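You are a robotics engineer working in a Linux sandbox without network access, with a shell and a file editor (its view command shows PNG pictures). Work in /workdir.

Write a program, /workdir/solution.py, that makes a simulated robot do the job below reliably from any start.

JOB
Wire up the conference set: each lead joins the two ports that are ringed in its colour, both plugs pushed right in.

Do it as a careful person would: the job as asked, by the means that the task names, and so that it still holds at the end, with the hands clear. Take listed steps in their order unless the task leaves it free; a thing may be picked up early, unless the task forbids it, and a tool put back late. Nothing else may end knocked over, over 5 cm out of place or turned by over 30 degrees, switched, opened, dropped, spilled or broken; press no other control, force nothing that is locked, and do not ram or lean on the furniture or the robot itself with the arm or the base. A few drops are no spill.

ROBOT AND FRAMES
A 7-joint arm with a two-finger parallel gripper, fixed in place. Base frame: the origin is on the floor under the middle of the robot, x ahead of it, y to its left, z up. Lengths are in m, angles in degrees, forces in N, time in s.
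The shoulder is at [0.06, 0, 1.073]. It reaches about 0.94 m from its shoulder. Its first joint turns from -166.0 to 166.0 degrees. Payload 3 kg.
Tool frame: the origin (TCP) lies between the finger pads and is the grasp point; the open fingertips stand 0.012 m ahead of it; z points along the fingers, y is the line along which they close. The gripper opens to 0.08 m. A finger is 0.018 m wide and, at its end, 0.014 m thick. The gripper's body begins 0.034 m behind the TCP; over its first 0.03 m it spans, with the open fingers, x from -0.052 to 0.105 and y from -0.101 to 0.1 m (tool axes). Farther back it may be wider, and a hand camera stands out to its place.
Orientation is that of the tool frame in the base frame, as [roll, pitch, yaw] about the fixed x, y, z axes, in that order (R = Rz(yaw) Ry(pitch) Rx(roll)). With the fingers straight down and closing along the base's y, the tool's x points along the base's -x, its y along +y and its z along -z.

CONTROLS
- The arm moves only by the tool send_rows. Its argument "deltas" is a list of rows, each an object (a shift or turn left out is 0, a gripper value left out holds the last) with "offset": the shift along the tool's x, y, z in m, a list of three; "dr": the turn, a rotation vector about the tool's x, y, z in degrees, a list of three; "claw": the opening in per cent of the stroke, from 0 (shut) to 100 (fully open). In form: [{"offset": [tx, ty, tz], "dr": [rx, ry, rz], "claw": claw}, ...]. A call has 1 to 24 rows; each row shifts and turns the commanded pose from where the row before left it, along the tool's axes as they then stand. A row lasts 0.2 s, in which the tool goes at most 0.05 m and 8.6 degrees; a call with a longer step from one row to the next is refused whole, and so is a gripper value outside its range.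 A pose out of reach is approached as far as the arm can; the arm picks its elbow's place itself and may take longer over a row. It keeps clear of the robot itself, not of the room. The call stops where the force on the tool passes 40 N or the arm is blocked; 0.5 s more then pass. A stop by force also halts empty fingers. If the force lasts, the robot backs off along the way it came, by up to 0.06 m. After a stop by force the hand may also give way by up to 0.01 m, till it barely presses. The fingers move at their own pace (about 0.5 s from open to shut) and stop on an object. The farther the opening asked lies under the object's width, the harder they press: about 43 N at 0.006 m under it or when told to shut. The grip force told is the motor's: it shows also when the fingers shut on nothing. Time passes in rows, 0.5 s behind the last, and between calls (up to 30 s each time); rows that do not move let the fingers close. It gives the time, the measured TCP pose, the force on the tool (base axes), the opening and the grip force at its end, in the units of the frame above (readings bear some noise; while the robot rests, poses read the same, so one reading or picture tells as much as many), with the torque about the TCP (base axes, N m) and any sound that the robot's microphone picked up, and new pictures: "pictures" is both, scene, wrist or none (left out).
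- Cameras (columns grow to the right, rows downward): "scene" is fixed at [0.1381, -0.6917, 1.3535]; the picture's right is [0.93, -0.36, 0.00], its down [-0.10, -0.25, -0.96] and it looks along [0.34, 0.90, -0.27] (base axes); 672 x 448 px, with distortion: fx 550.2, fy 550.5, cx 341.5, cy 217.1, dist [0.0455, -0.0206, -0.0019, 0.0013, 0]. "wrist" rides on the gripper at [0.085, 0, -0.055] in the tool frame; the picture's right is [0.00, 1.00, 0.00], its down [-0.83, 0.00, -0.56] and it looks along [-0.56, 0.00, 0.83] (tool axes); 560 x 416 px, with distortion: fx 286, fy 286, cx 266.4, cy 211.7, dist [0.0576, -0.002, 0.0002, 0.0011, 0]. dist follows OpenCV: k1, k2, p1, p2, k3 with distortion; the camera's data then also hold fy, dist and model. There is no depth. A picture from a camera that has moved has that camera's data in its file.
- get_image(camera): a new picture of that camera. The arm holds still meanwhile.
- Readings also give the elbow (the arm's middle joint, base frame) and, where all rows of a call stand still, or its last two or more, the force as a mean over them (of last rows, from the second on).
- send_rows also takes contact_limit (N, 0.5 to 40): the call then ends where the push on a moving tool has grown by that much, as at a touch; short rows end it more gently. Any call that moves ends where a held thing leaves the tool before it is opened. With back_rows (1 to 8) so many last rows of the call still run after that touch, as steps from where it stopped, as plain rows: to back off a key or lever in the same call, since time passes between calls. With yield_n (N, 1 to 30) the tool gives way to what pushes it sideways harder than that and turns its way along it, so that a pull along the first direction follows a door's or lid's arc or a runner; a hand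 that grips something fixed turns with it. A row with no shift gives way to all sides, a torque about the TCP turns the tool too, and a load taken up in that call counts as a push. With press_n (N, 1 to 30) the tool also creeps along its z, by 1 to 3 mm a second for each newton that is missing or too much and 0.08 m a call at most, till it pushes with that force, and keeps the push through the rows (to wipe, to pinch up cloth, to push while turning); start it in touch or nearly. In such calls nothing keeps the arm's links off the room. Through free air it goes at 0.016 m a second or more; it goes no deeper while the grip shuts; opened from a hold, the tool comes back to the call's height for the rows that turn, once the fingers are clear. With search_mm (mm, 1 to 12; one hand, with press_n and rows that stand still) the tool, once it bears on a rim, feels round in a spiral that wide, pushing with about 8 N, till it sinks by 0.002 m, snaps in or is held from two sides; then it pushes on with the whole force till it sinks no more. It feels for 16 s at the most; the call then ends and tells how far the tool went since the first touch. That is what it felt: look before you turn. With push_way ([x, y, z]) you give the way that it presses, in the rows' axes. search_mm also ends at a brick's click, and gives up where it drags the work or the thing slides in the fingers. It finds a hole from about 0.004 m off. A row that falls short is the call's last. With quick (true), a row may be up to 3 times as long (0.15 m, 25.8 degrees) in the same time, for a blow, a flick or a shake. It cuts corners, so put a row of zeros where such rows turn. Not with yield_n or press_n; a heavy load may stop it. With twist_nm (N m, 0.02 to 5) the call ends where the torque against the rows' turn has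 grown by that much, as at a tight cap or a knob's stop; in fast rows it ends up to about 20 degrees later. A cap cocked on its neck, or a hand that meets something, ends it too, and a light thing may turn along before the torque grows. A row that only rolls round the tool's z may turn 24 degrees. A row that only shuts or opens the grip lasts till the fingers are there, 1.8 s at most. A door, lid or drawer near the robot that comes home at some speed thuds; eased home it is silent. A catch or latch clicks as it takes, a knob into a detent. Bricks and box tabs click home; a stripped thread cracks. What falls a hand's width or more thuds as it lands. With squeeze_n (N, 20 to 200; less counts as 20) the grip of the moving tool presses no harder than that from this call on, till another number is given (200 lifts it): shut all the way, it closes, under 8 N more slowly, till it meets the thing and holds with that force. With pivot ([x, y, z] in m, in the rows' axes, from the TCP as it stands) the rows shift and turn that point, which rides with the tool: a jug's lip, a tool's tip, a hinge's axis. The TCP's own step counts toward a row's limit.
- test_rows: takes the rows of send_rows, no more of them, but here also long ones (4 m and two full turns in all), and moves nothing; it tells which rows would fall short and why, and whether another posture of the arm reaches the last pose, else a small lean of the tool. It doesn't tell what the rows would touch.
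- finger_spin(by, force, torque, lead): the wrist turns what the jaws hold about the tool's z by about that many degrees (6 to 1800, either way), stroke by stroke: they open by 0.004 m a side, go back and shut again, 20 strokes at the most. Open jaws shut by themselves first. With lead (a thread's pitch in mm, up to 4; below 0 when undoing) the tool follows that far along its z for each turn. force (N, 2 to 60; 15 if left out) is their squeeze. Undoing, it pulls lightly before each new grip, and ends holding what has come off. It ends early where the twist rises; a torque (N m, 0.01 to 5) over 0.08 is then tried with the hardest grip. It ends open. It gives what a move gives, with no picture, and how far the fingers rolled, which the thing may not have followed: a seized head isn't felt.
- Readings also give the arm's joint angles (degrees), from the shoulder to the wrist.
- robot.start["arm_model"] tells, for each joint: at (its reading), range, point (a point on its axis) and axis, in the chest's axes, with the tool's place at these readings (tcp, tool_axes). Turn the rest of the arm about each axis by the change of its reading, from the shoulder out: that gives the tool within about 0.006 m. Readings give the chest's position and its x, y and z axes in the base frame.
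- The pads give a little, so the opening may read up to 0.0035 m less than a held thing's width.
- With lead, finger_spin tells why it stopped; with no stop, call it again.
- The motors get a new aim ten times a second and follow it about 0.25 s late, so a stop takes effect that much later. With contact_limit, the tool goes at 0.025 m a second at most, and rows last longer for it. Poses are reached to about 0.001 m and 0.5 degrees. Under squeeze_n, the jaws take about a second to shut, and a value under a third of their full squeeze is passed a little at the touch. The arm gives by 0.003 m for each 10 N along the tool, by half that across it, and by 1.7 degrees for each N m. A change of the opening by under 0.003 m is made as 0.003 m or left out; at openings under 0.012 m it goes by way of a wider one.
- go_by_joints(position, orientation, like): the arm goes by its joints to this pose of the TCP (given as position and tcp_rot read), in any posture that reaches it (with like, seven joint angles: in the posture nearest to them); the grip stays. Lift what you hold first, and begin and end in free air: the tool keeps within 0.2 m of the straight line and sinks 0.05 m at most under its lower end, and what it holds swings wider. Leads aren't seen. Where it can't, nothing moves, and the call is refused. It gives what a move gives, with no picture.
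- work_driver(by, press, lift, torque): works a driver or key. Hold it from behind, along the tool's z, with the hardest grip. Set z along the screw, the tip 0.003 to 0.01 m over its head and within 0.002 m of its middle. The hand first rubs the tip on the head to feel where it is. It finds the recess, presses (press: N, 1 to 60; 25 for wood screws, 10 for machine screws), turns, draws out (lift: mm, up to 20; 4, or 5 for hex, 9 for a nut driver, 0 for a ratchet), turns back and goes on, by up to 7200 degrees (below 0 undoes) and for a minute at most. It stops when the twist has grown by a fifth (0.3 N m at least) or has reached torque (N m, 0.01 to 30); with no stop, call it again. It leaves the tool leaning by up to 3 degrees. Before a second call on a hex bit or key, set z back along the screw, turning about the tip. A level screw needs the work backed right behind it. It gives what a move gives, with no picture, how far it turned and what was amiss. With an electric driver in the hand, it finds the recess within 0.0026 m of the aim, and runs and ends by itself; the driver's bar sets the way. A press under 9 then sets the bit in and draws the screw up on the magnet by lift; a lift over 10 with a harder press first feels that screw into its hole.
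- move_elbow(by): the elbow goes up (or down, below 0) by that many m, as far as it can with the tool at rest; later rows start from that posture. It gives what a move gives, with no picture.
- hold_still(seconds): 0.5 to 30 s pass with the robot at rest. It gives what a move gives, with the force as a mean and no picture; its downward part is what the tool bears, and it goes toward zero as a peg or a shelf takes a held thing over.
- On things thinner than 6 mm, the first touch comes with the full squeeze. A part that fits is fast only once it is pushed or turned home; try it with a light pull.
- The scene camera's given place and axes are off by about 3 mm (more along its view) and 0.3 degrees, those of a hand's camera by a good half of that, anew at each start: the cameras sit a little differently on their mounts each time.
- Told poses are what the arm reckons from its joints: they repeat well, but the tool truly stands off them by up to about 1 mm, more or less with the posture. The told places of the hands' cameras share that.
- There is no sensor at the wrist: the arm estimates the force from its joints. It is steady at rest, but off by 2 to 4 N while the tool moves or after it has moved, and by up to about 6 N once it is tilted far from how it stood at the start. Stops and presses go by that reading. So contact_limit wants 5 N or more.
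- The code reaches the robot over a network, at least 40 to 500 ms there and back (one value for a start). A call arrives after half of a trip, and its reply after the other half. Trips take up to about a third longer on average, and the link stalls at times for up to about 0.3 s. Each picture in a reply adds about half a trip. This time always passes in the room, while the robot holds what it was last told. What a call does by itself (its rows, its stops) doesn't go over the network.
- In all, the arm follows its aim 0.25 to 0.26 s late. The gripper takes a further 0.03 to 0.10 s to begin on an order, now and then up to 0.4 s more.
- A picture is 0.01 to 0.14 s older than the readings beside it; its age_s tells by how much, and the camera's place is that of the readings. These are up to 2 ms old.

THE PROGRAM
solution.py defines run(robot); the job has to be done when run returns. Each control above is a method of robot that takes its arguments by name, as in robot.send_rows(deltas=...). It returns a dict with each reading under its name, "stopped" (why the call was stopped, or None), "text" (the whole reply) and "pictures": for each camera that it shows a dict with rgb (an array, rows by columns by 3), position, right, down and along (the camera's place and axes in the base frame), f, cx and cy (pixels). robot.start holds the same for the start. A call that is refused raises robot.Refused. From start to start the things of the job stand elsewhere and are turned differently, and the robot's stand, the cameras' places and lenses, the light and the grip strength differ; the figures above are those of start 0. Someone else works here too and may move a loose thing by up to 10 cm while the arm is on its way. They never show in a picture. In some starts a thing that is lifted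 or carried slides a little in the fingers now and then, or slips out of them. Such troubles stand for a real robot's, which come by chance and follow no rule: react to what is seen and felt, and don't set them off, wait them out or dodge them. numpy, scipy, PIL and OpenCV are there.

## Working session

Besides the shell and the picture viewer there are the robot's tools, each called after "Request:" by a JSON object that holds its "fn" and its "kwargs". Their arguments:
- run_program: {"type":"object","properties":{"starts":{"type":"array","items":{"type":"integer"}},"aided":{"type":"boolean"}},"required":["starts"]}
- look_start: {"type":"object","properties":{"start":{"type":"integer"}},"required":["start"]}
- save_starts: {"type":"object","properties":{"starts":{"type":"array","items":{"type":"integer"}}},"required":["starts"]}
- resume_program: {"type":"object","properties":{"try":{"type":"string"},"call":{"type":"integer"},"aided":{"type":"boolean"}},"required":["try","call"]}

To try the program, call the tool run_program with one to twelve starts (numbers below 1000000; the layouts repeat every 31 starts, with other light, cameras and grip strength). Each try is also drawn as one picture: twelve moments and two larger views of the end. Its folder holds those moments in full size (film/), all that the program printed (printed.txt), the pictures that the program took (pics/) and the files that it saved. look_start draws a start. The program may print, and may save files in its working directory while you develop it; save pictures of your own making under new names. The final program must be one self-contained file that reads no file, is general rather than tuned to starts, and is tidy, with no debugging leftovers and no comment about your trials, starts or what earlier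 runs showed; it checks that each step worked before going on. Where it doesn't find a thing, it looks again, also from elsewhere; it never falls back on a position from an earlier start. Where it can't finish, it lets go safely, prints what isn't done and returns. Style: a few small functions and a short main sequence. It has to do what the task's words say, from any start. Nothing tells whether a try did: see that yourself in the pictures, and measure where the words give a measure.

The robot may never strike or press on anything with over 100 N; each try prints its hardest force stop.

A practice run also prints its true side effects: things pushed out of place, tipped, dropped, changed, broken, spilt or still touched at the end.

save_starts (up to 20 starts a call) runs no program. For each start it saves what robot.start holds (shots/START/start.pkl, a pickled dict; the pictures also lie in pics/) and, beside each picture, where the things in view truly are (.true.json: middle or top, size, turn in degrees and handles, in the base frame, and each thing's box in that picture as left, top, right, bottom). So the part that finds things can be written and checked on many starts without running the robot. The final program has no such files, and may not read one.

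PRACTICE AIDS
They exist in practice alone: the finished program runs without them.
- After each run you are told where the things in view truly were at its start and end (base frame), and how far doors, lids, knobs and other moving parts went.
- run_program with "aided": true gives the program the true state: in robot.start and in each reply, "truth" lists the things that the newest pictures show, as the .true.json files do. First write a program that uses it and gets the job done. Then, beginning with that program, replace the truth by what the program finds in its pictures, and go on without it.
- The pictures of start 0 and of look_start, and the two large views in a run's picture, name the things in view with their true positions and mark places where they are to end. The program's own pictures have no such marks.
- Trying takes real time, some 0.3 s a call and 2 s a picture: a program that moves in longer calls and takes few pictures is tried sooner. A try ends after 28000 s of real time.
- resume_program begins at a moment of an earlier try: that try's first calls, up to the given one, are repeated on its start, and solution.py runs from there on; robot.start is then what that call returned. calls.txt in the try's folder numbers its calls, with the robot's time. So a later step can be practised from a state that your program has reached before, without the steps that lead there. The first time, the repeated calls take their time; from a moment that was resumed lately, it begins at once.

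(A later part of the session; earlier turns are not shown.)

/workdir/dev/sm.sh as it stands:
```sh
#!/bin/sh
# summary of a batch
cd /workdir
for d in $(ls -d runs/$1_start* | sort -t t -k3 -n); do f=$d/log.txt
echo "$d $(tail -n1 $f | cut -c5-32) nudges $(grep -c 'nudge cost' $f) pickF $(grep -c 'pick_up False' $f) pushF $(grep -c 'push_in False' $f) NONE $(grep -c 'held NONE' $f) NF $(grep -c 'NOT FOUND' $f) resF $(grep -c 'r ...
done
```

Request:
{"fn": "run_program", "kwargs": {"starts": [3,4,5,6,8,9,11,12,13,14,15,24], "aided": true}}

```text
start 3: the program ran to its end; ended at 586 s after 324 calls; force stops 0; side effects: none; picture: runs/014_start3/film.png
truly, at the start (base frame, m): green lead middle [0.358, 0.377, 0.928]; green plug middle [0.215, 0.551, 0.932], turned 39.0 degrees; green plug middle [0.501, 0.203, 0.932], turned -141.0 degrees; blue lead middle [0.729, -0.029, 0.929]; blue plug middle [0.598, 0.125, 0.932], turned 40.0 degrees; blue plug middle [0.861, -0.183, 0.932], turned -140.0 degrees; red lead middle [0.372, 0.483, 0.929]; red plug middle [0.253, 0.631, 0.932], turned 38.0 degrees; red plug middle [0.487, 0.332, 0.932], turned -141.0 degrees; yellow lead middle [0.765, 0.024, 0.928]; yellow plug middle [0.599, 0.189, 0.932], turned 45.0 degrees; yellow plug middle [0.931, -0.141, 0.932], turned -135.0 degrees; purple lead middle [0.57, 0.263, 0.929]; purple plug middle [0.372, 0.431, 0.933], turned 63.0 degrees; purple plug middle [0.746, 0.069, 0.932], turned -138.0 degrees
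truly, at the end (base frame, m): green lead middle [0.435, 0.35, 0.949]; green plug middle [0.437, 0.506, 0.974], turned -49.0 degrees; green plug middle [0.592, 0.331, 0.974], turned -49.0 degrees; blue lead middle [0.646, 0.119, 0.953]; blue plug middle [0.654, 0.257, 0.974], turned -48.0 degrees; blue plug middle [0.785, 0.107, 0.974], turned -49.0 degrees; red lead middle [0.498, 0.297, 0.951]; red plug middle [0.52, 0.413, 0.974], turned -48.0 degrees; red plug middle [0.623, 0.295, 0.974], turned -49.0 degrees; yellow lead middle [0.7, 0.053, 0.947]; yellow plug middle [0.687, 0.223, 0.974], turned -48.0 degrees; yellow plug middle [0.867, 0.019, 0.974], turned -49.0 degrees; purple lead middle [0.75, -0.009, 0.945]; purple plug middle [0.717, 0.185, 0.974], turned -48.0 degrees; purple plug middle [0.945, -0.072, 0.973], turned -49.0 degrees; small pot plant middle [0.207, 0.747, 1.035], turned 45.0 degrees
truly, parts that move: white cupboard right key turns from 0 (shut) to 90 (open) degrees: 0 at the start, 0 to 0 on the way, 0 at the end

start 4: the program ran to its end; ended at 640 s after 319 calls; force stops 0; side effects: none; picture: runs/014_start4/film.png
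truly, at the start (base frame, m): green lead middle [0.342, 0.334, 0.928]; green plug middle [0.2, 0.509, 0.932], turned 39.0 degrees; green plug middle [0.483, 0.159, 0.932], turned -141.0 degrees; blue lead middle [0.702, -0.081, 0.929]; blue plug middle [0.568, 0.071, 0.932], turned 41.0 degrees; blue plug middle [0.836, -0.233, 0.932], turned -139.0 degrees; red lead middle [0.372, 0.398, 0.929]; red plug middle [0.255, 0.547, 0.932], turned 38.0 degrees; red plug middle [0.49, 0.248, 0.932], turned -142.0 degrees; yellow lead middle [0.733, -0.035, 0.928]; yellow plug middle [0.579, 0.141, 0.932], turned 41.0 degrees; yellow plug middle [0.887, -0.212, 0.932], turned -139.0 degrees; purple lead middle [0.697, 0.076, 0.928]; purple plug middle [0.54, 0.287, 0.932], turned 37.0 degrees; purple plug middle [0.854, -0.135, 0.932], turned -143.0 degrees; white cupboard right key middle [0.577, -0.007, 0.856], turned to 0.0 degrees (shut 0.0, open 90.0)
truly, at the end (base frame, m): green lead middle [0.435, 0.28, 0.949]; green plug middle [0.437, 0.436, 0.974], turned -49.0 degrees; green plug middle [0.592, 0.26, 0.974], turned -49.0 degrees; blue lead middle [0.646, 0.048, 0.952]; blue plug middle [0.653, 0.186, 0.974], turned -49.0 degrees; blue plug middle [0.785, 0.036, 0.974], turned -49.0 degrees; red lead middle [0.498, 0.225, 0.951]; red plug middle [0.52, 0.342, 0.974], turned -49.0 degrees; red plug middle [0.623, 0.223, 0.974], turned -49.0 degrees; yellow lead middle [0.7, -0.018, 0.947]; yellow plug middle [0.687, 0.152, 0.974], turned -48.0 degrees; yellow plug middle [0.867, -0.052, 0.974], turned -49.0 degrees; purple lead middle [0.752, -0.083, 0.945]; purple plug middle [0.717, 0.114, 0.974], turned -47.0 degrees; purple plug middle [0.945, -0.143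, 0.974], turned -50.0 degrees; white cupboard right key middle [0.577, -0.007, 0.856], turned to 0.0 degrees (shut 0.0, open 90.0)
truly, parts that move: white cupboard right key turns from 0 (shut) to 90 (open) degrees: 0 at the start, 0 to 0 on the way, 0 at the end

start 5: the program ran to its end; ended at 707 s after 403 calls; force stops 4, the hardest at 41 N; side effects: none; picture: runs/014_start5/film.png
truly, at the start (base frame, m): green lead middle [0.432, 0.384, 0.929]; green plug middle [0.317, 0.577, 0.932], turned 33.0 degrees; green plug middle [0.552, 0.195, 0.932], turned -139.0 degrees; blue lead middle [0.721, -0.024, 0.929]; blue plug middle [0.581, 0.123, 0.932], turned 44.0 degrees; blue plug middle [0.861, -0.17, 0.932], turned -136.0 degrees; red lead middle [0.388, 0.437, 0.93]; red plug middle [0.254, 0.571, 0.932], turned 42.0 degrees; red plug middle [0.529, 0.308, 0.932], turned -134.0 degrees; yellow lead middle [0.691, 0.141, 0.928]; yellow plug middle [0.56, 0.335, 0.932], turned 34.0 degrees; yellow plug middle [0.822, -0.054, 0.932], turned -146.0 degrees; purple lead middle [0.556, 0.233, 0.929]; purple plug middle [0.369, 0.412, 0.932], turned 35.0 degrees; purple plug middle [0.755, 0.063, 0.933], turned -130.0 degrees; white cupboard right key middle [0.577, 0.064, 0.856], turned to 0.0 degrees (shut 0.0, open 90.0)
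truly, at the end (base frame, m): green lead middle [0.454, 0.343, 0.949]; green plug middle [0.592, 0.331, 0.974], turned -48.0 degrees; blue lead middle [0.647, 0.119, 0.951]; blue plug middle [0.653, 0.257, 0.974], turned -48.0 degrees; blue plug middle [0.786, 0.107, 0.974], turned -49.0 degrees; red lead middle [0.494, 0.306, 0.949]; red plug middle [0.519, 0.413, 0.974], turned -49.0 degrees; red plug middle [0.623, 0.295, 0.974], turned -49.0 degrees; yellow lead middle [0.699, 0.054, 0.948]; yellow plug middle [0.687, 0.223, 0.974], turned -48.0 degrees; yellow plug middle [0.867, 0.019, 0.974], turned -49.0 degrees; purple lead middle [0.749, -0.009, 0.945]; purple plug middle [0.717, 0.185, 0.974], turned -47.0 degrees; purple plug middle [0.944, -0.073, 0.974], turned -49.0 degrees; white cupboard right key middle [0.577, 0.064, 0.856], turned to 0.0 degrees (shut 0.0, open 90.0)
truly, parts that move: white cupboard right key turns from 0 (shut) to 90 (open) degrees: 0 at the start, 0 to 0 on the way, 0 at the end

start 6: the program ran to its end; ended at 557 s after 325 calls; force stops 1, the hardest at 40 N; side effects: none; picture: runs/014_start6/film.png
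truly, at the start (base frame, m): green lead middle [0.368, 0.52, 0.929]; green plug middle [0.26, 0.717, 0.932], turned 29.0 degrees; green plug middle [0.479, 0.325, 0.932], turned -146.0 degrees; blue lead middle [0.682, 0.069, 0.929]; blue plug middle [0.558, 0.229, 0.932], turned 38.0 degrees; blue plug middle [0.807, -0.09, 0.932], turned -142.0 degrees; red lead middle [0.334, 0.525, 0.929]; red plug middle [0.207, 0.666, 0.932], turned 44.0 degrees; red plug middle [0.475, 0.4, 0.932], turned -125.0 degrees; yellow lead middle [0.721, 0.126, 0.928]; yellow plug middle [0.56, 0.296, 0.932], turned 44.0 degrees; yellow plug middle [0.883, -0.044, 0.932], turned -136.0 degrees; purple lead middle [0.616, 0.288, 0.928]; purple plug middle [0.432, 0.476, 0.932], turned 44.0 degrees; purple plug middle [0.8, 0.1, 0.932], turned -136.0 degrees
truly, at the end (base frame, m): green lead middle [0.399, 0.456, 0.949]; green plug middle [0.402, 0.612, 0.974], turned -47.0 degrees; green plug middle [0.556, 0.437, 0.974], turned -49.0 degrees; blue lead middle [0.611, 0.226, 0.952]; blue plug middle [0.618, 0.364, 0.974], turned -48.0 degrees; blue plug middle [0.75, 0.213, 0.974], turned -49.0 degrees; red lead middle [0.462, 0.4, 0.953]; red plug middle [0.484, 0.519, 0.974], turned -49.0 degrees; red plug middle [0.588, 0.401, 0.974], turned -49.0 degrees; yellow lead middle [0.664, 0.161, 0.946]; yellow plug middle [0.651, 0.329, 0.974], turned -48.0 degrees; yellow plug middle [0.831, 0.125, 0.974], turned -49.0 degrees; purple lead middle [0.718, 0.093, 0.945]; purple plug middle [0.682, 0.291, 0.974], turned -47.0 degrees; purple plug middle [0.909, 0.034, 0.974], turned -49.0 degrees; small pot plant middle [0.172, 0.853, 1.035], turned 45.0 degrees
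truly, parts that move: white cupboard right key turns from 0 (shut) to 90 (open) degrees: 0 at the start, 0 to 0 on the way, 0 at the end

start 8: the program ran to its end; ended at 854 s after 479 calls; force stops 3, the hardest at 53 N; side effects: none; picture: runs/014_start8/film.png
truly, at the start (base frame, m): green lead middle [0.251, 0.353, 0.928]; green plug middle [0.094, 0.514, 0.932], turned 44.0 degrees; green plug middle [0.409, 0.193, 0.932], turned -136.0 degrees; blue lead middle [0.638, -0.013, 0.929]; blue plug middle [0.471, 0.102, 0.932], turned 56.0 degrees; blue plug middle [0.806, -0.125, 0.932], turned -120.0 degrees; red lead middle [0.266, 0.394, 0.929]; red plug middle [0.133, 0.531, 0.932], turned 44.0 degrees; red plug middle [0.398, 0.258, 0.932], turned -136.0 degrees; yellow lead middle [0.63, 0.011, 0.929]; yellow plug middle [0.485, 0.195, 0.932], turned 38.0 degrees; yellow plug middle [0.773, -0.174, 0.932], turned -142.0 degrees; purple lead middle [0.548, 0.142, 0.928]; purple plug middle [0.375, 0.339, 0.932], turned 41.0 degrees; purple plug middle [0.721, -0.055, 0.932], turned -141.0 degrees; white cupboard right key middle [0.471, 0.028, 0.856], turned to 0.0 degrees (shut 0.0, open 90.0)
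truly, at the end (base frame, m): green lead middle [0.329, 0.314, 0.949]; green plug middle [0.486, 0.296, 0.974], turned -49.0 degrees; blue lead middle [0.551, 0.076, 0.951]; blue plug middle [0.547, 0.221, 0.974], turned -48.0 degrees; blue plug middle [0.68, 0.071, 0.975], turned -48.0 degrees; red lead middle [0.392, 0.261, 0.952]; red plug middle [0.414, 0.377, 0.974], turned -49.0 degrees; red plug middle [0.517, 0.26, 0.974], turned -49.0 degrees; yellow lead middle [0.595, 0.024, 0.949]; yellow plug middle [0.579, 0.187, 0.974], turned -51.0 degrees; yellow plug middle [0.76, -0.017, 0.974], turned -48.0 degrees; purple lead middle [0.643, 0.026, 0.95]; purple plug middle [0.611, 0.15, 0.973], turned -49.0 degrees; purple plug middle [0.64, -0.002, 0.934], turned 127.0 degrees; white cupboard right key middle [0.471, 0.028, 0.856], turned to 0.0 degrees (shut 0.0, open 90.0)
truly, parts that move: white cupboard right key turns from 0 (shut) to 90 (open) degrees: 0 at the start, 0 to 0 on the way, 0 at the end

start 9: the program ran to its end; ended at 631 s after 345 calls; force stops 3, the hardest at 41 N; side effects: none; picture: runs/014_start9/film.png
truly, at the start (base frame, m): green lead middle [0.341, 0.462, 0.928]; green plug middle [0.197, 0.635, 0.932], turned 40.0 degrees; green plug middle [0.486, 0.29, 0.932], turned -140.0 degrees; blue lead middle [0.701, 0.064, 0.929]; blue plug middle [0.568, 0.217, 0.932], turned 41.0 degrees; blue plug middle [0.834, -0.088, 0.932], turned -139.0 degrees; red lead middle [0.347, 0.541, 0.929]; red plug middle [0.24, 0.699, 0.932], turned 34.0 degrees; red plug middle [0.454, 0.384, 0.932], turned -146.0 degrees; yellow lead middle [0.712, 0.174, 0.928]; yellow plug middle [0.554, 0.347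, 0.932], turned 43.0 degrees; yellow plug middle [0.875, 0.005, 0.932], turned -137.0 degrees; purple lead middle [0.557, 0.395, 0.928]; purple plug middle [0.392, 0.599, 0.932], turned 39.0 degrees; purple plug middle [0.723, 0.191, 0.932], turned -139.0 degrees; white cupboard right key middle [0.541, 0.17, 0.856], turned to 0.0 degrees (shut 0.0, open 90.0)
truly, at the end (base frame, m): green lead middle [0.4, 0.456, 0.949]; green plug middle [0.401, 0.612, 0.974], turned -49.0 degrees; green plug middle [0.556, 0.437, 0.974], turned -49.0 degrees; blue lead middle [0.612, 0.225, 0.952]; blue plug middle [0.618, 0.363, 0.974], turned -48.0 degrees; blue plug middle [0.75, 0.213, 0.974], turned -48.0 degrees; red lead middle [0.462, 0.403, 0.951]; red plug middle [0.484, 0.519, 0.974], turned -49.0 degrees; red plug middle [0.588, 0.401, 0.974], turned -49.0 degrees; yellow lead middle [0.664, 0.161, 0.946]; yellow plug middle [0.651, 0.329, 0.974], turned -48.0 degrees; yellow plug middle [0.831, 0.125, 0.974], turned -49.0 degrees; purple lead middle [0.722, 0.091, 0.945]; purple plug middle [0.682, 0.291, 0.974], turned -47.0 degrees; purple plug middle [0.909, 0.034, 0.974], turned -49.0 degrees; small pot plant middle [0.172, 0.853, 1.035], turned 45.0 degrees
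truly, parts that move: white cupboard right key turns from 0 (shut) to 90 (open) degrees: 0 at the start, 0 to 0 on the way, 0 at the end

start 11: the program ran to its end; ended at 753 s after 322 calls; force stops 5, the hardest at 42 N; side effects: none; picture: runs/014_start11/film.png
truly, at the start (base frame, m): green lead middle [0.351, 0.387, 0.928]; green plug middle [0.211, 0.563, 0.932], turned 39.0 degrees; green plug middle [0.491, 0.211, 0.932], turned -141.0 degrees; blue lead middle [0.739, -0.036, 0.929]; blue plug middle [0.602, 0.112, 0.932], turned 43.0 degrees; blue plug middle [0.877, -0.185, 0.932], turned -137.0 degrees; red lead middle [0.384, 0.413, 0.929]; red plug middle [0.269, 0.565, 0.932], turned 37.0 degrees; red plug middle [0.499, 0.262, 0.932], turned -143.0 degrees; yellow lead middle [0.75, 0.075, 0.928]; yellow plug middle [0.575, 0.231, 0.932], turned 49.0 degrees; yellow plug middle [0.923, -0.083, 0.932], turned -132.0 degrees; purple lead middle [0.561, 0.272, 0.929]; purple plug middle [0.377, 0.46, 0.932], turned 43.0 degrees; purple plug middle [0.739, 0.078, 0.933], turned -140.0 degrees
truly, at the end (base frame, m): green lead middle [0.435, 0.349, 0.949]; green plug middle [0.436, 0.505, 0.974], turned -48.0 degrees; green plug middle [0.592, 0.331, 0.974], turned -49.0 degrees; blue lead middle [0.647, 0.119, 0.952]; blue plug middle [0.653, 0.257, 0.974], turned -48.0 degrees; blue plug middle [0.786, 0.108, 0.974], turned -49.0 degrees; red lead middle [0.498, 0.297, 0.952]; red plug middle [0.52, 0.413, 0.974], turned -49.0 degrees; red plug middle [0.623, 0.295, 0.974], turned -49.0 degrees; yellow lead middle [0.704, 0.052, 0.946]; yellow plug middle [0.687, 0.223, 0.974], turned -49.0 degrees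; yellow plug middle [0.867, 0.019, 0.974], turned -48.0 degrees; purple lead middle [0.758, -0.013, 0.944]; purple plug middle [0.717, 0.186, 0.974], turned -48.0 degrees; purple plug middle [0.945, -0.072, 0.973], turned -50.0 degrees; small pot plant middle [0.207, 0.747, 1.035], turned 45.0 degrees
truly, parts that move: white cupboard right key turns from 0 (shut) to 90 (open) degrees: 0 at the start, 0 to 0 on the way, 0 at the end

start 12: the program ran to its end; ended at 751 s after 455 calls; force stops 3, the hardest at 53 N; side effects: none; picture: runs/014_start12/film.png
truly, at the start (base frame, m): green lead middle [0.382, 0.339, 0.928]; green plug middle [0.236, 0.511, 0.932], turned 40.0 degrees; green plug middle [0.528, 0.168, 0.932], turned -140.0 degrees; blue lead middle [0.808, 0.047, 0.929]; blue plug middle [0.678, 0.202, 0.932], turned 40.0 degrees; blue plug middle [0.939, -0.107, 0.932], turned -140.0 degrees; red lead middle [0.416, 0.501, 0.929]; red plug middle [0.293, 0.647, 0.932], turned 40.0 degrees; red plug middle [0.539, 0.357, 0.932], turned -140.0 degrees; yellow lead middle [0.765, 0.03, 0.928]; yellow plug middle [0.608, 0.203, 0.932], turned 42.0 degrees; yellow plug middle [0.923, -0.144, 0.932], turned -138.0 degrees; purple lead middle [0.58, 0.276, 0.929]; purple plug middle [0.394, 0.461, 0.932], turned 47.0 degrees; purple plug middle [0.78, 0.108, 0.933], turned -124.0 degrees; white cupboard right key middle [0.577, 0.064, 0.856], turned to 0.0 degrees (shut 0.0, open 90.0)
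truly, at the end (base frame, m): green lead middle [0.436, 0.349, 0.949]; green plug middle [0.437, 0.506, 0.974], turned -48.0 degrees; green plug middle [0.592, 0.331, 0.974], turned -49.0 degrees; blue lead middle [0.654, 0.114, 0.948]; blue plug middle [0.654, 0.257, 0.974], turned -48.0 degrees; blue plug middle [0.786, 0.107, 0.974], turned -48.0 degrees; red lead middle [0.497, 0.297, 0.952]; red plug middle [0.519, 0.413, 0.974], turned -49.0 degrees; red plug middle [0.624, 0.295, 0.974], turned -49.0 degrees; yellow lead middle [0.704, 0.059, 0.952]; yellow plug middle [0.686, 0.223, 0.974], turned -50.0 degrees; yellow plug middle [0.867, 0.018, 0.974], turned -49.0 degrees; purple lead middle [0.765, -0.017, 0.945]; purple plug middle [0.717, 0.185, 0.974], turned -48.0 degrees; purple plug middle [0.943, -0.073, 0.973], turned -51.0 degrees; small pot plant middle [0.207, 0.747, 1.035], turned 45.0 degrees
truly, parts that move: white cupboard right key turns from 0 (shut) to 90 (open) degrees: 0 at the start, 0 to 0 on the way, 0 at the end

start 13: the program ran to its end; ended at 753 s after 343 calls; force stops 1, the hardest at 41 N; side effects: none; picture: runs/014_start13/film.png
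truly, at the start (base frame, m): green lead middle [0.283, 0.439, 0.928]; green plug middle [0.131, 0.605, 0.932], turned 43.0 degrees; green plug middle [0.435, 0.273, 0.932], turned -138.0 degrees; blue lead middle [0.661, 0.025, 0.929]; blue plug middle [0.52, 0.17, 0.932], turned 44.0 degrees; blue plug middle [0.803, -0.12, 0.932], turned -136.0 degrees; red lead middle [0.347, 0.532, 0.929]; red plug middle [0.215, 0.668, 0.932], turned 45.0 degrees; red plug middle [0.491, 0.409, 0.933], turned -125.0 degrees; yellow lead middle [0.679, 0.12, 0.928]; yellow plug middle [0.509, 0.281, 0.932], turned 47.0 degrees; yellow plug middle [0.85, -0.041, 0.932], turned -133.0 degrees; purple lead middle [0.571, 0.292, 0.928]; purple plug middle [0.402, 0.493, 0.932], turned 41.0 degrees; purple plug middle [0.743, 0.093, 0.932], turned -139.0 degrees
truly, at the end (base frame, m): green lead middle [0.365, 0.42, 0.949]; green plug middle [0.366, 0.577, 0.974], turned -48.0 degrees; green plug middle [0.521, 0.402, 0.974], turned -49.0 degrees; blue lead middle [0.575, 0.19, 0.954]; blue plug middle [0.582, 0.328, 0.974], turned -50.0 degrees; blue plug middle [0.715, 0.178, 0.974], turned -49.0 degrees; red lead middle [0.429, 0.364, 0.951]; red plug middle [0.449, 0.483, 0.974], turned -49.0 degrees; red plug middle [0.553, 0.365, 0.974], turned -48.0 degrees; yellow lead middle [0.63, 0.123, 0.947]; yellow plug middle [0.616, 0.293, 0.974], turned -47.0 degrees; yellow plug middle [0.796, 0.089, 0.974], turned -49.0 degrees; purple lead middle [0.679, 0.063, 0.944]; purple plug middle [0.646, 0.256, 0.974], turned -48.0 degrees; purple plug middle [0.874, -0.002, 0.973], turned -49.0 degrees; small pot plant middle [0.137, 0.817, 1.035], turned 45.0 degrees
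truly, parts that move: white cupboard right key turns from 0 (shut) to 90 (open) degrees: 0 at the start, 0 to 0 on the way, 0 at the end

start 14: the program ran to its end; ended at 697 s after 349 calls; force stops 4, the hardest at 44 N; side effects: none; picture: runs/014_start14/film.png
truly, at the start (base frame, m): green lead middle [0.331, 0.419, 0.928]; green plug middle [0.183, 0.588, 0.932], turned 41.0 degrees; green plug middle [0.479, 0.25, 0.932], turned -139.0 degrees; blue lead middle [0.693, 0.0, 0.929]; blue plug middle [0.561, 0.153, 0.932], turned 41.0 degrees; blue plug middle [0.824, -0.154, 0.932], turned -139.0 degrees; red lead middle [0.386, 0.459, 0.929]; red plug middle [0.278, 0.615, 0.932], turned 35.0 degrees; red plug middle [0.495, 0.303, 0.932], turned -145.0 degrees; yellow lead middle [0.718, 0.084, 0.928]; yellow plug middle [0.557, 0.253, 0.932], turned 44.0 degrees; yellow plug middle [0.881, -0.085, 0.932], turned -136.0 degrees; purple lead middle [0.611, 0.262, 0.928]; purple plug middle [0.435, 0.457, 0.932], turned 42.0 degrees; purple plug middle [0.787, 0.066, 0.932], turned -138.0 degrees
truly, at the end (base frame, m): green lead middle [0.4, 0.385, 0.949]; green plug middle [0.401, 0.542, 0.974], turned -48.0 degrees; green plug middle [0.556, 0.366, 0.974], turned -49.0 degrees; blue lead middle [0.611, 0.154, 0.954]; blue plug middle [0.618, 0.292, 0.975], turned -49.0 degrees; blue plug middle [0.75, 0.142, 0.974], turned -48.0 degrees; red lead middle [0.462, 0.333, 0.951]; red plug middle [0.484, 0.448, 0.974], turned -49.0 degrees; red plug middle [0.588, 0.33, 0.974], turned -48.0 degrees; yellow lead middle [0.665, 0.09, 0.946]; yellow plug middle [0.651, 0.258, 0.974], turned -48.0 degrees; yellow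 plug middle [0.831, 0.054, 0.974], turned -48.0 degrees; purple lead middle [0.717, 0.024, 0.945]; purple plug middle [0.682, 0.221, 0.974], turned -48.0 degrees; purple plug middle [0.908, -0.037, 0.973], turned -50.0 degrees; small pot plant middle [0.172, 0.782, 1.035], turned 45.0 degrees
truly, parts that move: white cupboard right key turns from 0 (shut) to 90 (open) degrees: 0 at the start, 0 to 0 on the way, 0 at the end

start 15: the program ran to its end; ended at 592 s after 363 calls; force stops 1, the hardest at 50 N; side effects: none; picture: runs/014_start15/film.png
truly, at the start (base frame, m): green lead middle [0.304, 0.275, 0.928]; green plug middle [0.163, 0.451, 0.932], turned 39.0 degrees; green plug middle [0.445, 0.099, 0.932], turned -141.0 degrees; blue lead middle [0.673, -0.114, 0.929]; blue plug middle [0.543, 0.041, 0.932], turned 40.0 degrees; blue plug middle [0.804, -0.269, 0.932], turned -140.0 degrees; red lead middle [0.308, 0.407, 0.929]; red plug middle [0.197, 0.561, 0.932], turned 36.0 degrees; red plug middle [0.418, 0.253, 0.932], turned -144.0 degrees; yellow lead middle [0.694, -0.035, 0.928]; yellow plug middle [0.531, 0.134, 0.932], turned 43.0 degrees; yellow plug middle [0.858, -0.202, 0.932], turned -136.0 degrees; purple lead middle [0.554, 0.131, 0.929]; purple plug middle [0.388, 0.335, 0.932], turned 40.0 degrees; purple plug middle [0.7, -0.086, 0.933], turned -154.0 degrees
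truly, at the end (base frame, m): green lead middle [0.364, 0.28, 0.949]; green plug middle [0.366, 0.436, 0.974], turned -50.0 degrees; green plug middle [0.521, 0.26, 0.974], turned -49.0 degrees; blue lead middle [0.576, 0.049, 0.952]; blue plug middle [0.583, 0.186, 0.974], turned -48.0 degrees; blue plug middle [0.714, 0.037, 0.974], turned -50.0 degrees; red lead middle [0.426, 0.227, 0.952]; red plug middle [0.449, 0.342, 0.974], turned -49.0 degrees; red plug middle [0.553, 0.224, 0.974], turned -49.0 degrees; yellow lead middle [0.682, -0.04, 0.941]; yellow plug middle [0.616, 0.151, 0.974], turned -46.0 degrees; yellow plug middle [0.855, -0.144, 0.932], turned -98.0 degrees; purple lead middle [0.681, -0.065, 0.946]; purple plug middle [0.646, 0.115, 0.974], turned -50.0 degrees; purple plug middle [0.873, -0.143, 0.974], turned -49.0 degrees; small pot plant middle [0.136, 0.676, 1.035], turned 45.0 degrees
truly, parts that move: white cupboard right key turns from 0 (shut) to 90 (open) degrees: 0 at the start, 0 to 0 on the way, 0 at the end
Not done: the yellow port of its device has no plug.

start 24: the program ran to its end; ended at 659 s after 324 calls; force stops 0; side effects: none; picture: runs/014_start24/film.png
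truly, at the start (base frame, m): green lead middle [0.333, 0.487, 0.928]; green plug middle [0.189, 0.659, 0.932], turned 40.0 degrees; green plug middle [0.478, 0.314, 0.932], turned -140.0 degrees; blue lead middle [0.688, 0.065, 0.929]; blue plug middle [0.554, 0.216, 0.932], turned 42.0 degrees; blue plug middle [0.823, -0.087, 0.932], turned -138.0 degrees; red lead middle [0.347, 0.601, 0.929]; red plug middle [0.254, 0.767, 0.932], turned 29.0 degrees; red plug middle [0.44, 0.436, 0.932], turned -151.0 degrees; yellow lead middle [0.629, 0.223, 0.929]; yellow plug middle [0.548, 0.431, 0.933], turned 8.0 degrees; yellow plug middle [0.791, 0.061, 0.932], turned -128.0 degrees; purple lead middle [0.572, 0.369, 0.928]; purple plug middle [0.401, 0.567, 0.932], turned 41.0 degrees; purple plug middle [0.741, 0.17, 0.932], turned -141.0 degrees
truly, at the end (base frame, m): green lead middle [0.4, 0.456, 0.949]; green plug middle [0.401, 0.612, 0.974], turned -49.0 degrees; green plug middle [0.556, 0.437, 0.974], turned -49.0 degrees; blue lead middle [0.61, 0.226, 0.956]; blue plug middle [0.618, 0.363, 0.975], turned -50.0 degrees; blue plug middle [0.75, 0.213, 0.974], turned -49.0 degrees; red lead middle [0.462, 0.403, 0.952]; red plug middle [0.484, 0.519, 0.974], turned -48.0 degrees; red plug middle [0.588, 0.401, 0.974], turned -49.0 degrees; yellow lead middle [0.669, 0.156, 0.946]; yellow plug middle [0.651, 0.328, 0.974], turned -46.0 degrees; yellow plug middle [0.831, 0.125, 0.974], turned -48.0 degrees; purple lead middle [0.715, 0.1, 0.948]; purple plug middle [0.682, 0.291, 0.974], turned -48.0 degrees; purple plug middle [0.909, 0.034, 0.974], turned -50.0 degrees; small pot plant middle [0.172, 0.853, 1.035], turned 45.0 degrees
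truly, parts that move: white cupboard right key turns from 0 (shut) to 90 (open) degrees: 0 at the start, 0 to 0 on the way, 0 at the end; brown soil slides from 0 (shut) to 2 (open) mm: -0 at the start, -0 to -0 on the way, -0 at the end
```

```bash
cd /workdir; sh dev/sm.sh 014
```

```text
runs/014_start3 calls 324 real 736 clock 586 nudges 5 pickF 0 pushF 0 NONE 0 NF 0 resF 0 FIRST 0 blocked 0 left 0 10/10 
runs/014_start4 calls 319 real 727 clock 640 nudges 3 pickF 0 pushF 0 NONE 0 NF 0 resF 1 FIRST 0 blocked 0 left 0 10/10 
runs/014_start5 calls 403 real 926 clock 707 nudges 8 pickF 0 pushF 0 NONE 0 NF 1 resF 2 FIRST 2 blocked 0 left 0 10/10 
runs/014_start6 calls 325 real 710 clock 557 nudges 4 pickF 0 pushF 0 NONE 0 NF 0 resF 0 FIRST 0 blocked 0 left 0 10/10 
runs/014_start8 calls 479 real 1178 clock 85 nudges 15 pickF 0 pushF 3 NONE 0 NF 0 resF 2 FIRST 1 blocked 0 left 0 10/10 
runs/014_start9 calls 345 real 782 clock 631 nudges 5 pickF 0 pushF 1 NONE 0 NF 0 resF 0 FIRST 0 blocked 0 left 0 10/10 
runs/014_start11 calls 322 real 881 clock 753 nudges 3 pickF 0 pushF 1 NONE 0 NF 0 resF 0 FIRST 0 blocked 0 left 0 10/10 
runs/014_start12 calls 455 real 939 clock 751 nudges 11 pickF 0 pushF 1 NONE 0 NF 2 resF 3 FIRST 0 blocked 0 left 0 10/10 
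runs/014_start13 calls 343 real 846 clock 752 nudges 5 pickF 0 pushF 0 NONE 0 NF 0 resF 0 FIRST 1 blocked 0 left 0 10/10 
runs/014_start14 calls 349 real 832 clock 697 nudges 6 pickF 0 pushF 0 NONE 0 NF 0 resF 0 FIRST 0 blocked 0 left 0 10/10 
runs/014_start15 calls 363 real 704 clock 592 nudges 3 pickF 0 pushF 0 NONE 0 NF 3 resF 3 FIRST 0 blocked 0 left 0 9/10 
runs/014_start24 calls 324 real 786 clock 659 nudges 4 pickF 0 pushF 0 NONE 0 NF 0 resF 0 FIRST 0 blocked 0 left 0 10/10 
```

```bash
cd /workdir; ls; ls dev dev/p; wc -l dev/p/*.py; ls runs 2>/dev/null | tail -30
```

```text
dev
pics
runs
shots
solution.py
start0
viz
dev:
base.py
cal0.npy
cam.py
e1.py
e2.py
e3.py
e4.py
e5.py
e6.py
e7.py
ed.py
frames.pkl
kin.py
lay.py
lg.sh
mk.sh
mont.py
mont2.py
p
p_old1
pics.py
pk.py
r1.py
r2.py
sm.sh
stats.py
stats2.py
t1.py
t10.py
t11.py
t12.py
t13.py
t2.py
t3.py
t4.py
t5.py
t6.py
t7.py
t8.py
t9.py
tile.py
tri.py
v1.py
v2.py

dev/p:
a_core.py
b_ports.py
c_leads.py
d_act.py
t_survey.py
z_dbg.py
  268 dev/p/a_core.py
  178 dev/p/b_ports.py
  179 dev/p/c_leads.py
  386 dev/p/d_act.py
   19 dev/p/t_survey.py
  105 dev/p/z_dbg.py
 1135 total
004_start0
005_start0
006_start0
007_start0
008_start0
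009_start10
009_start24
009_start4
010_start0
011_start0
011_start4
012_start1
012_start10
012_start13
012_start2
012_start24
012_start7
013_start0
014_start11
014_start12
014_start13
014_start14
014_start15
014_start24
014_start3
014_start4
014_start5
014_start6
014_start8
014_start9
```

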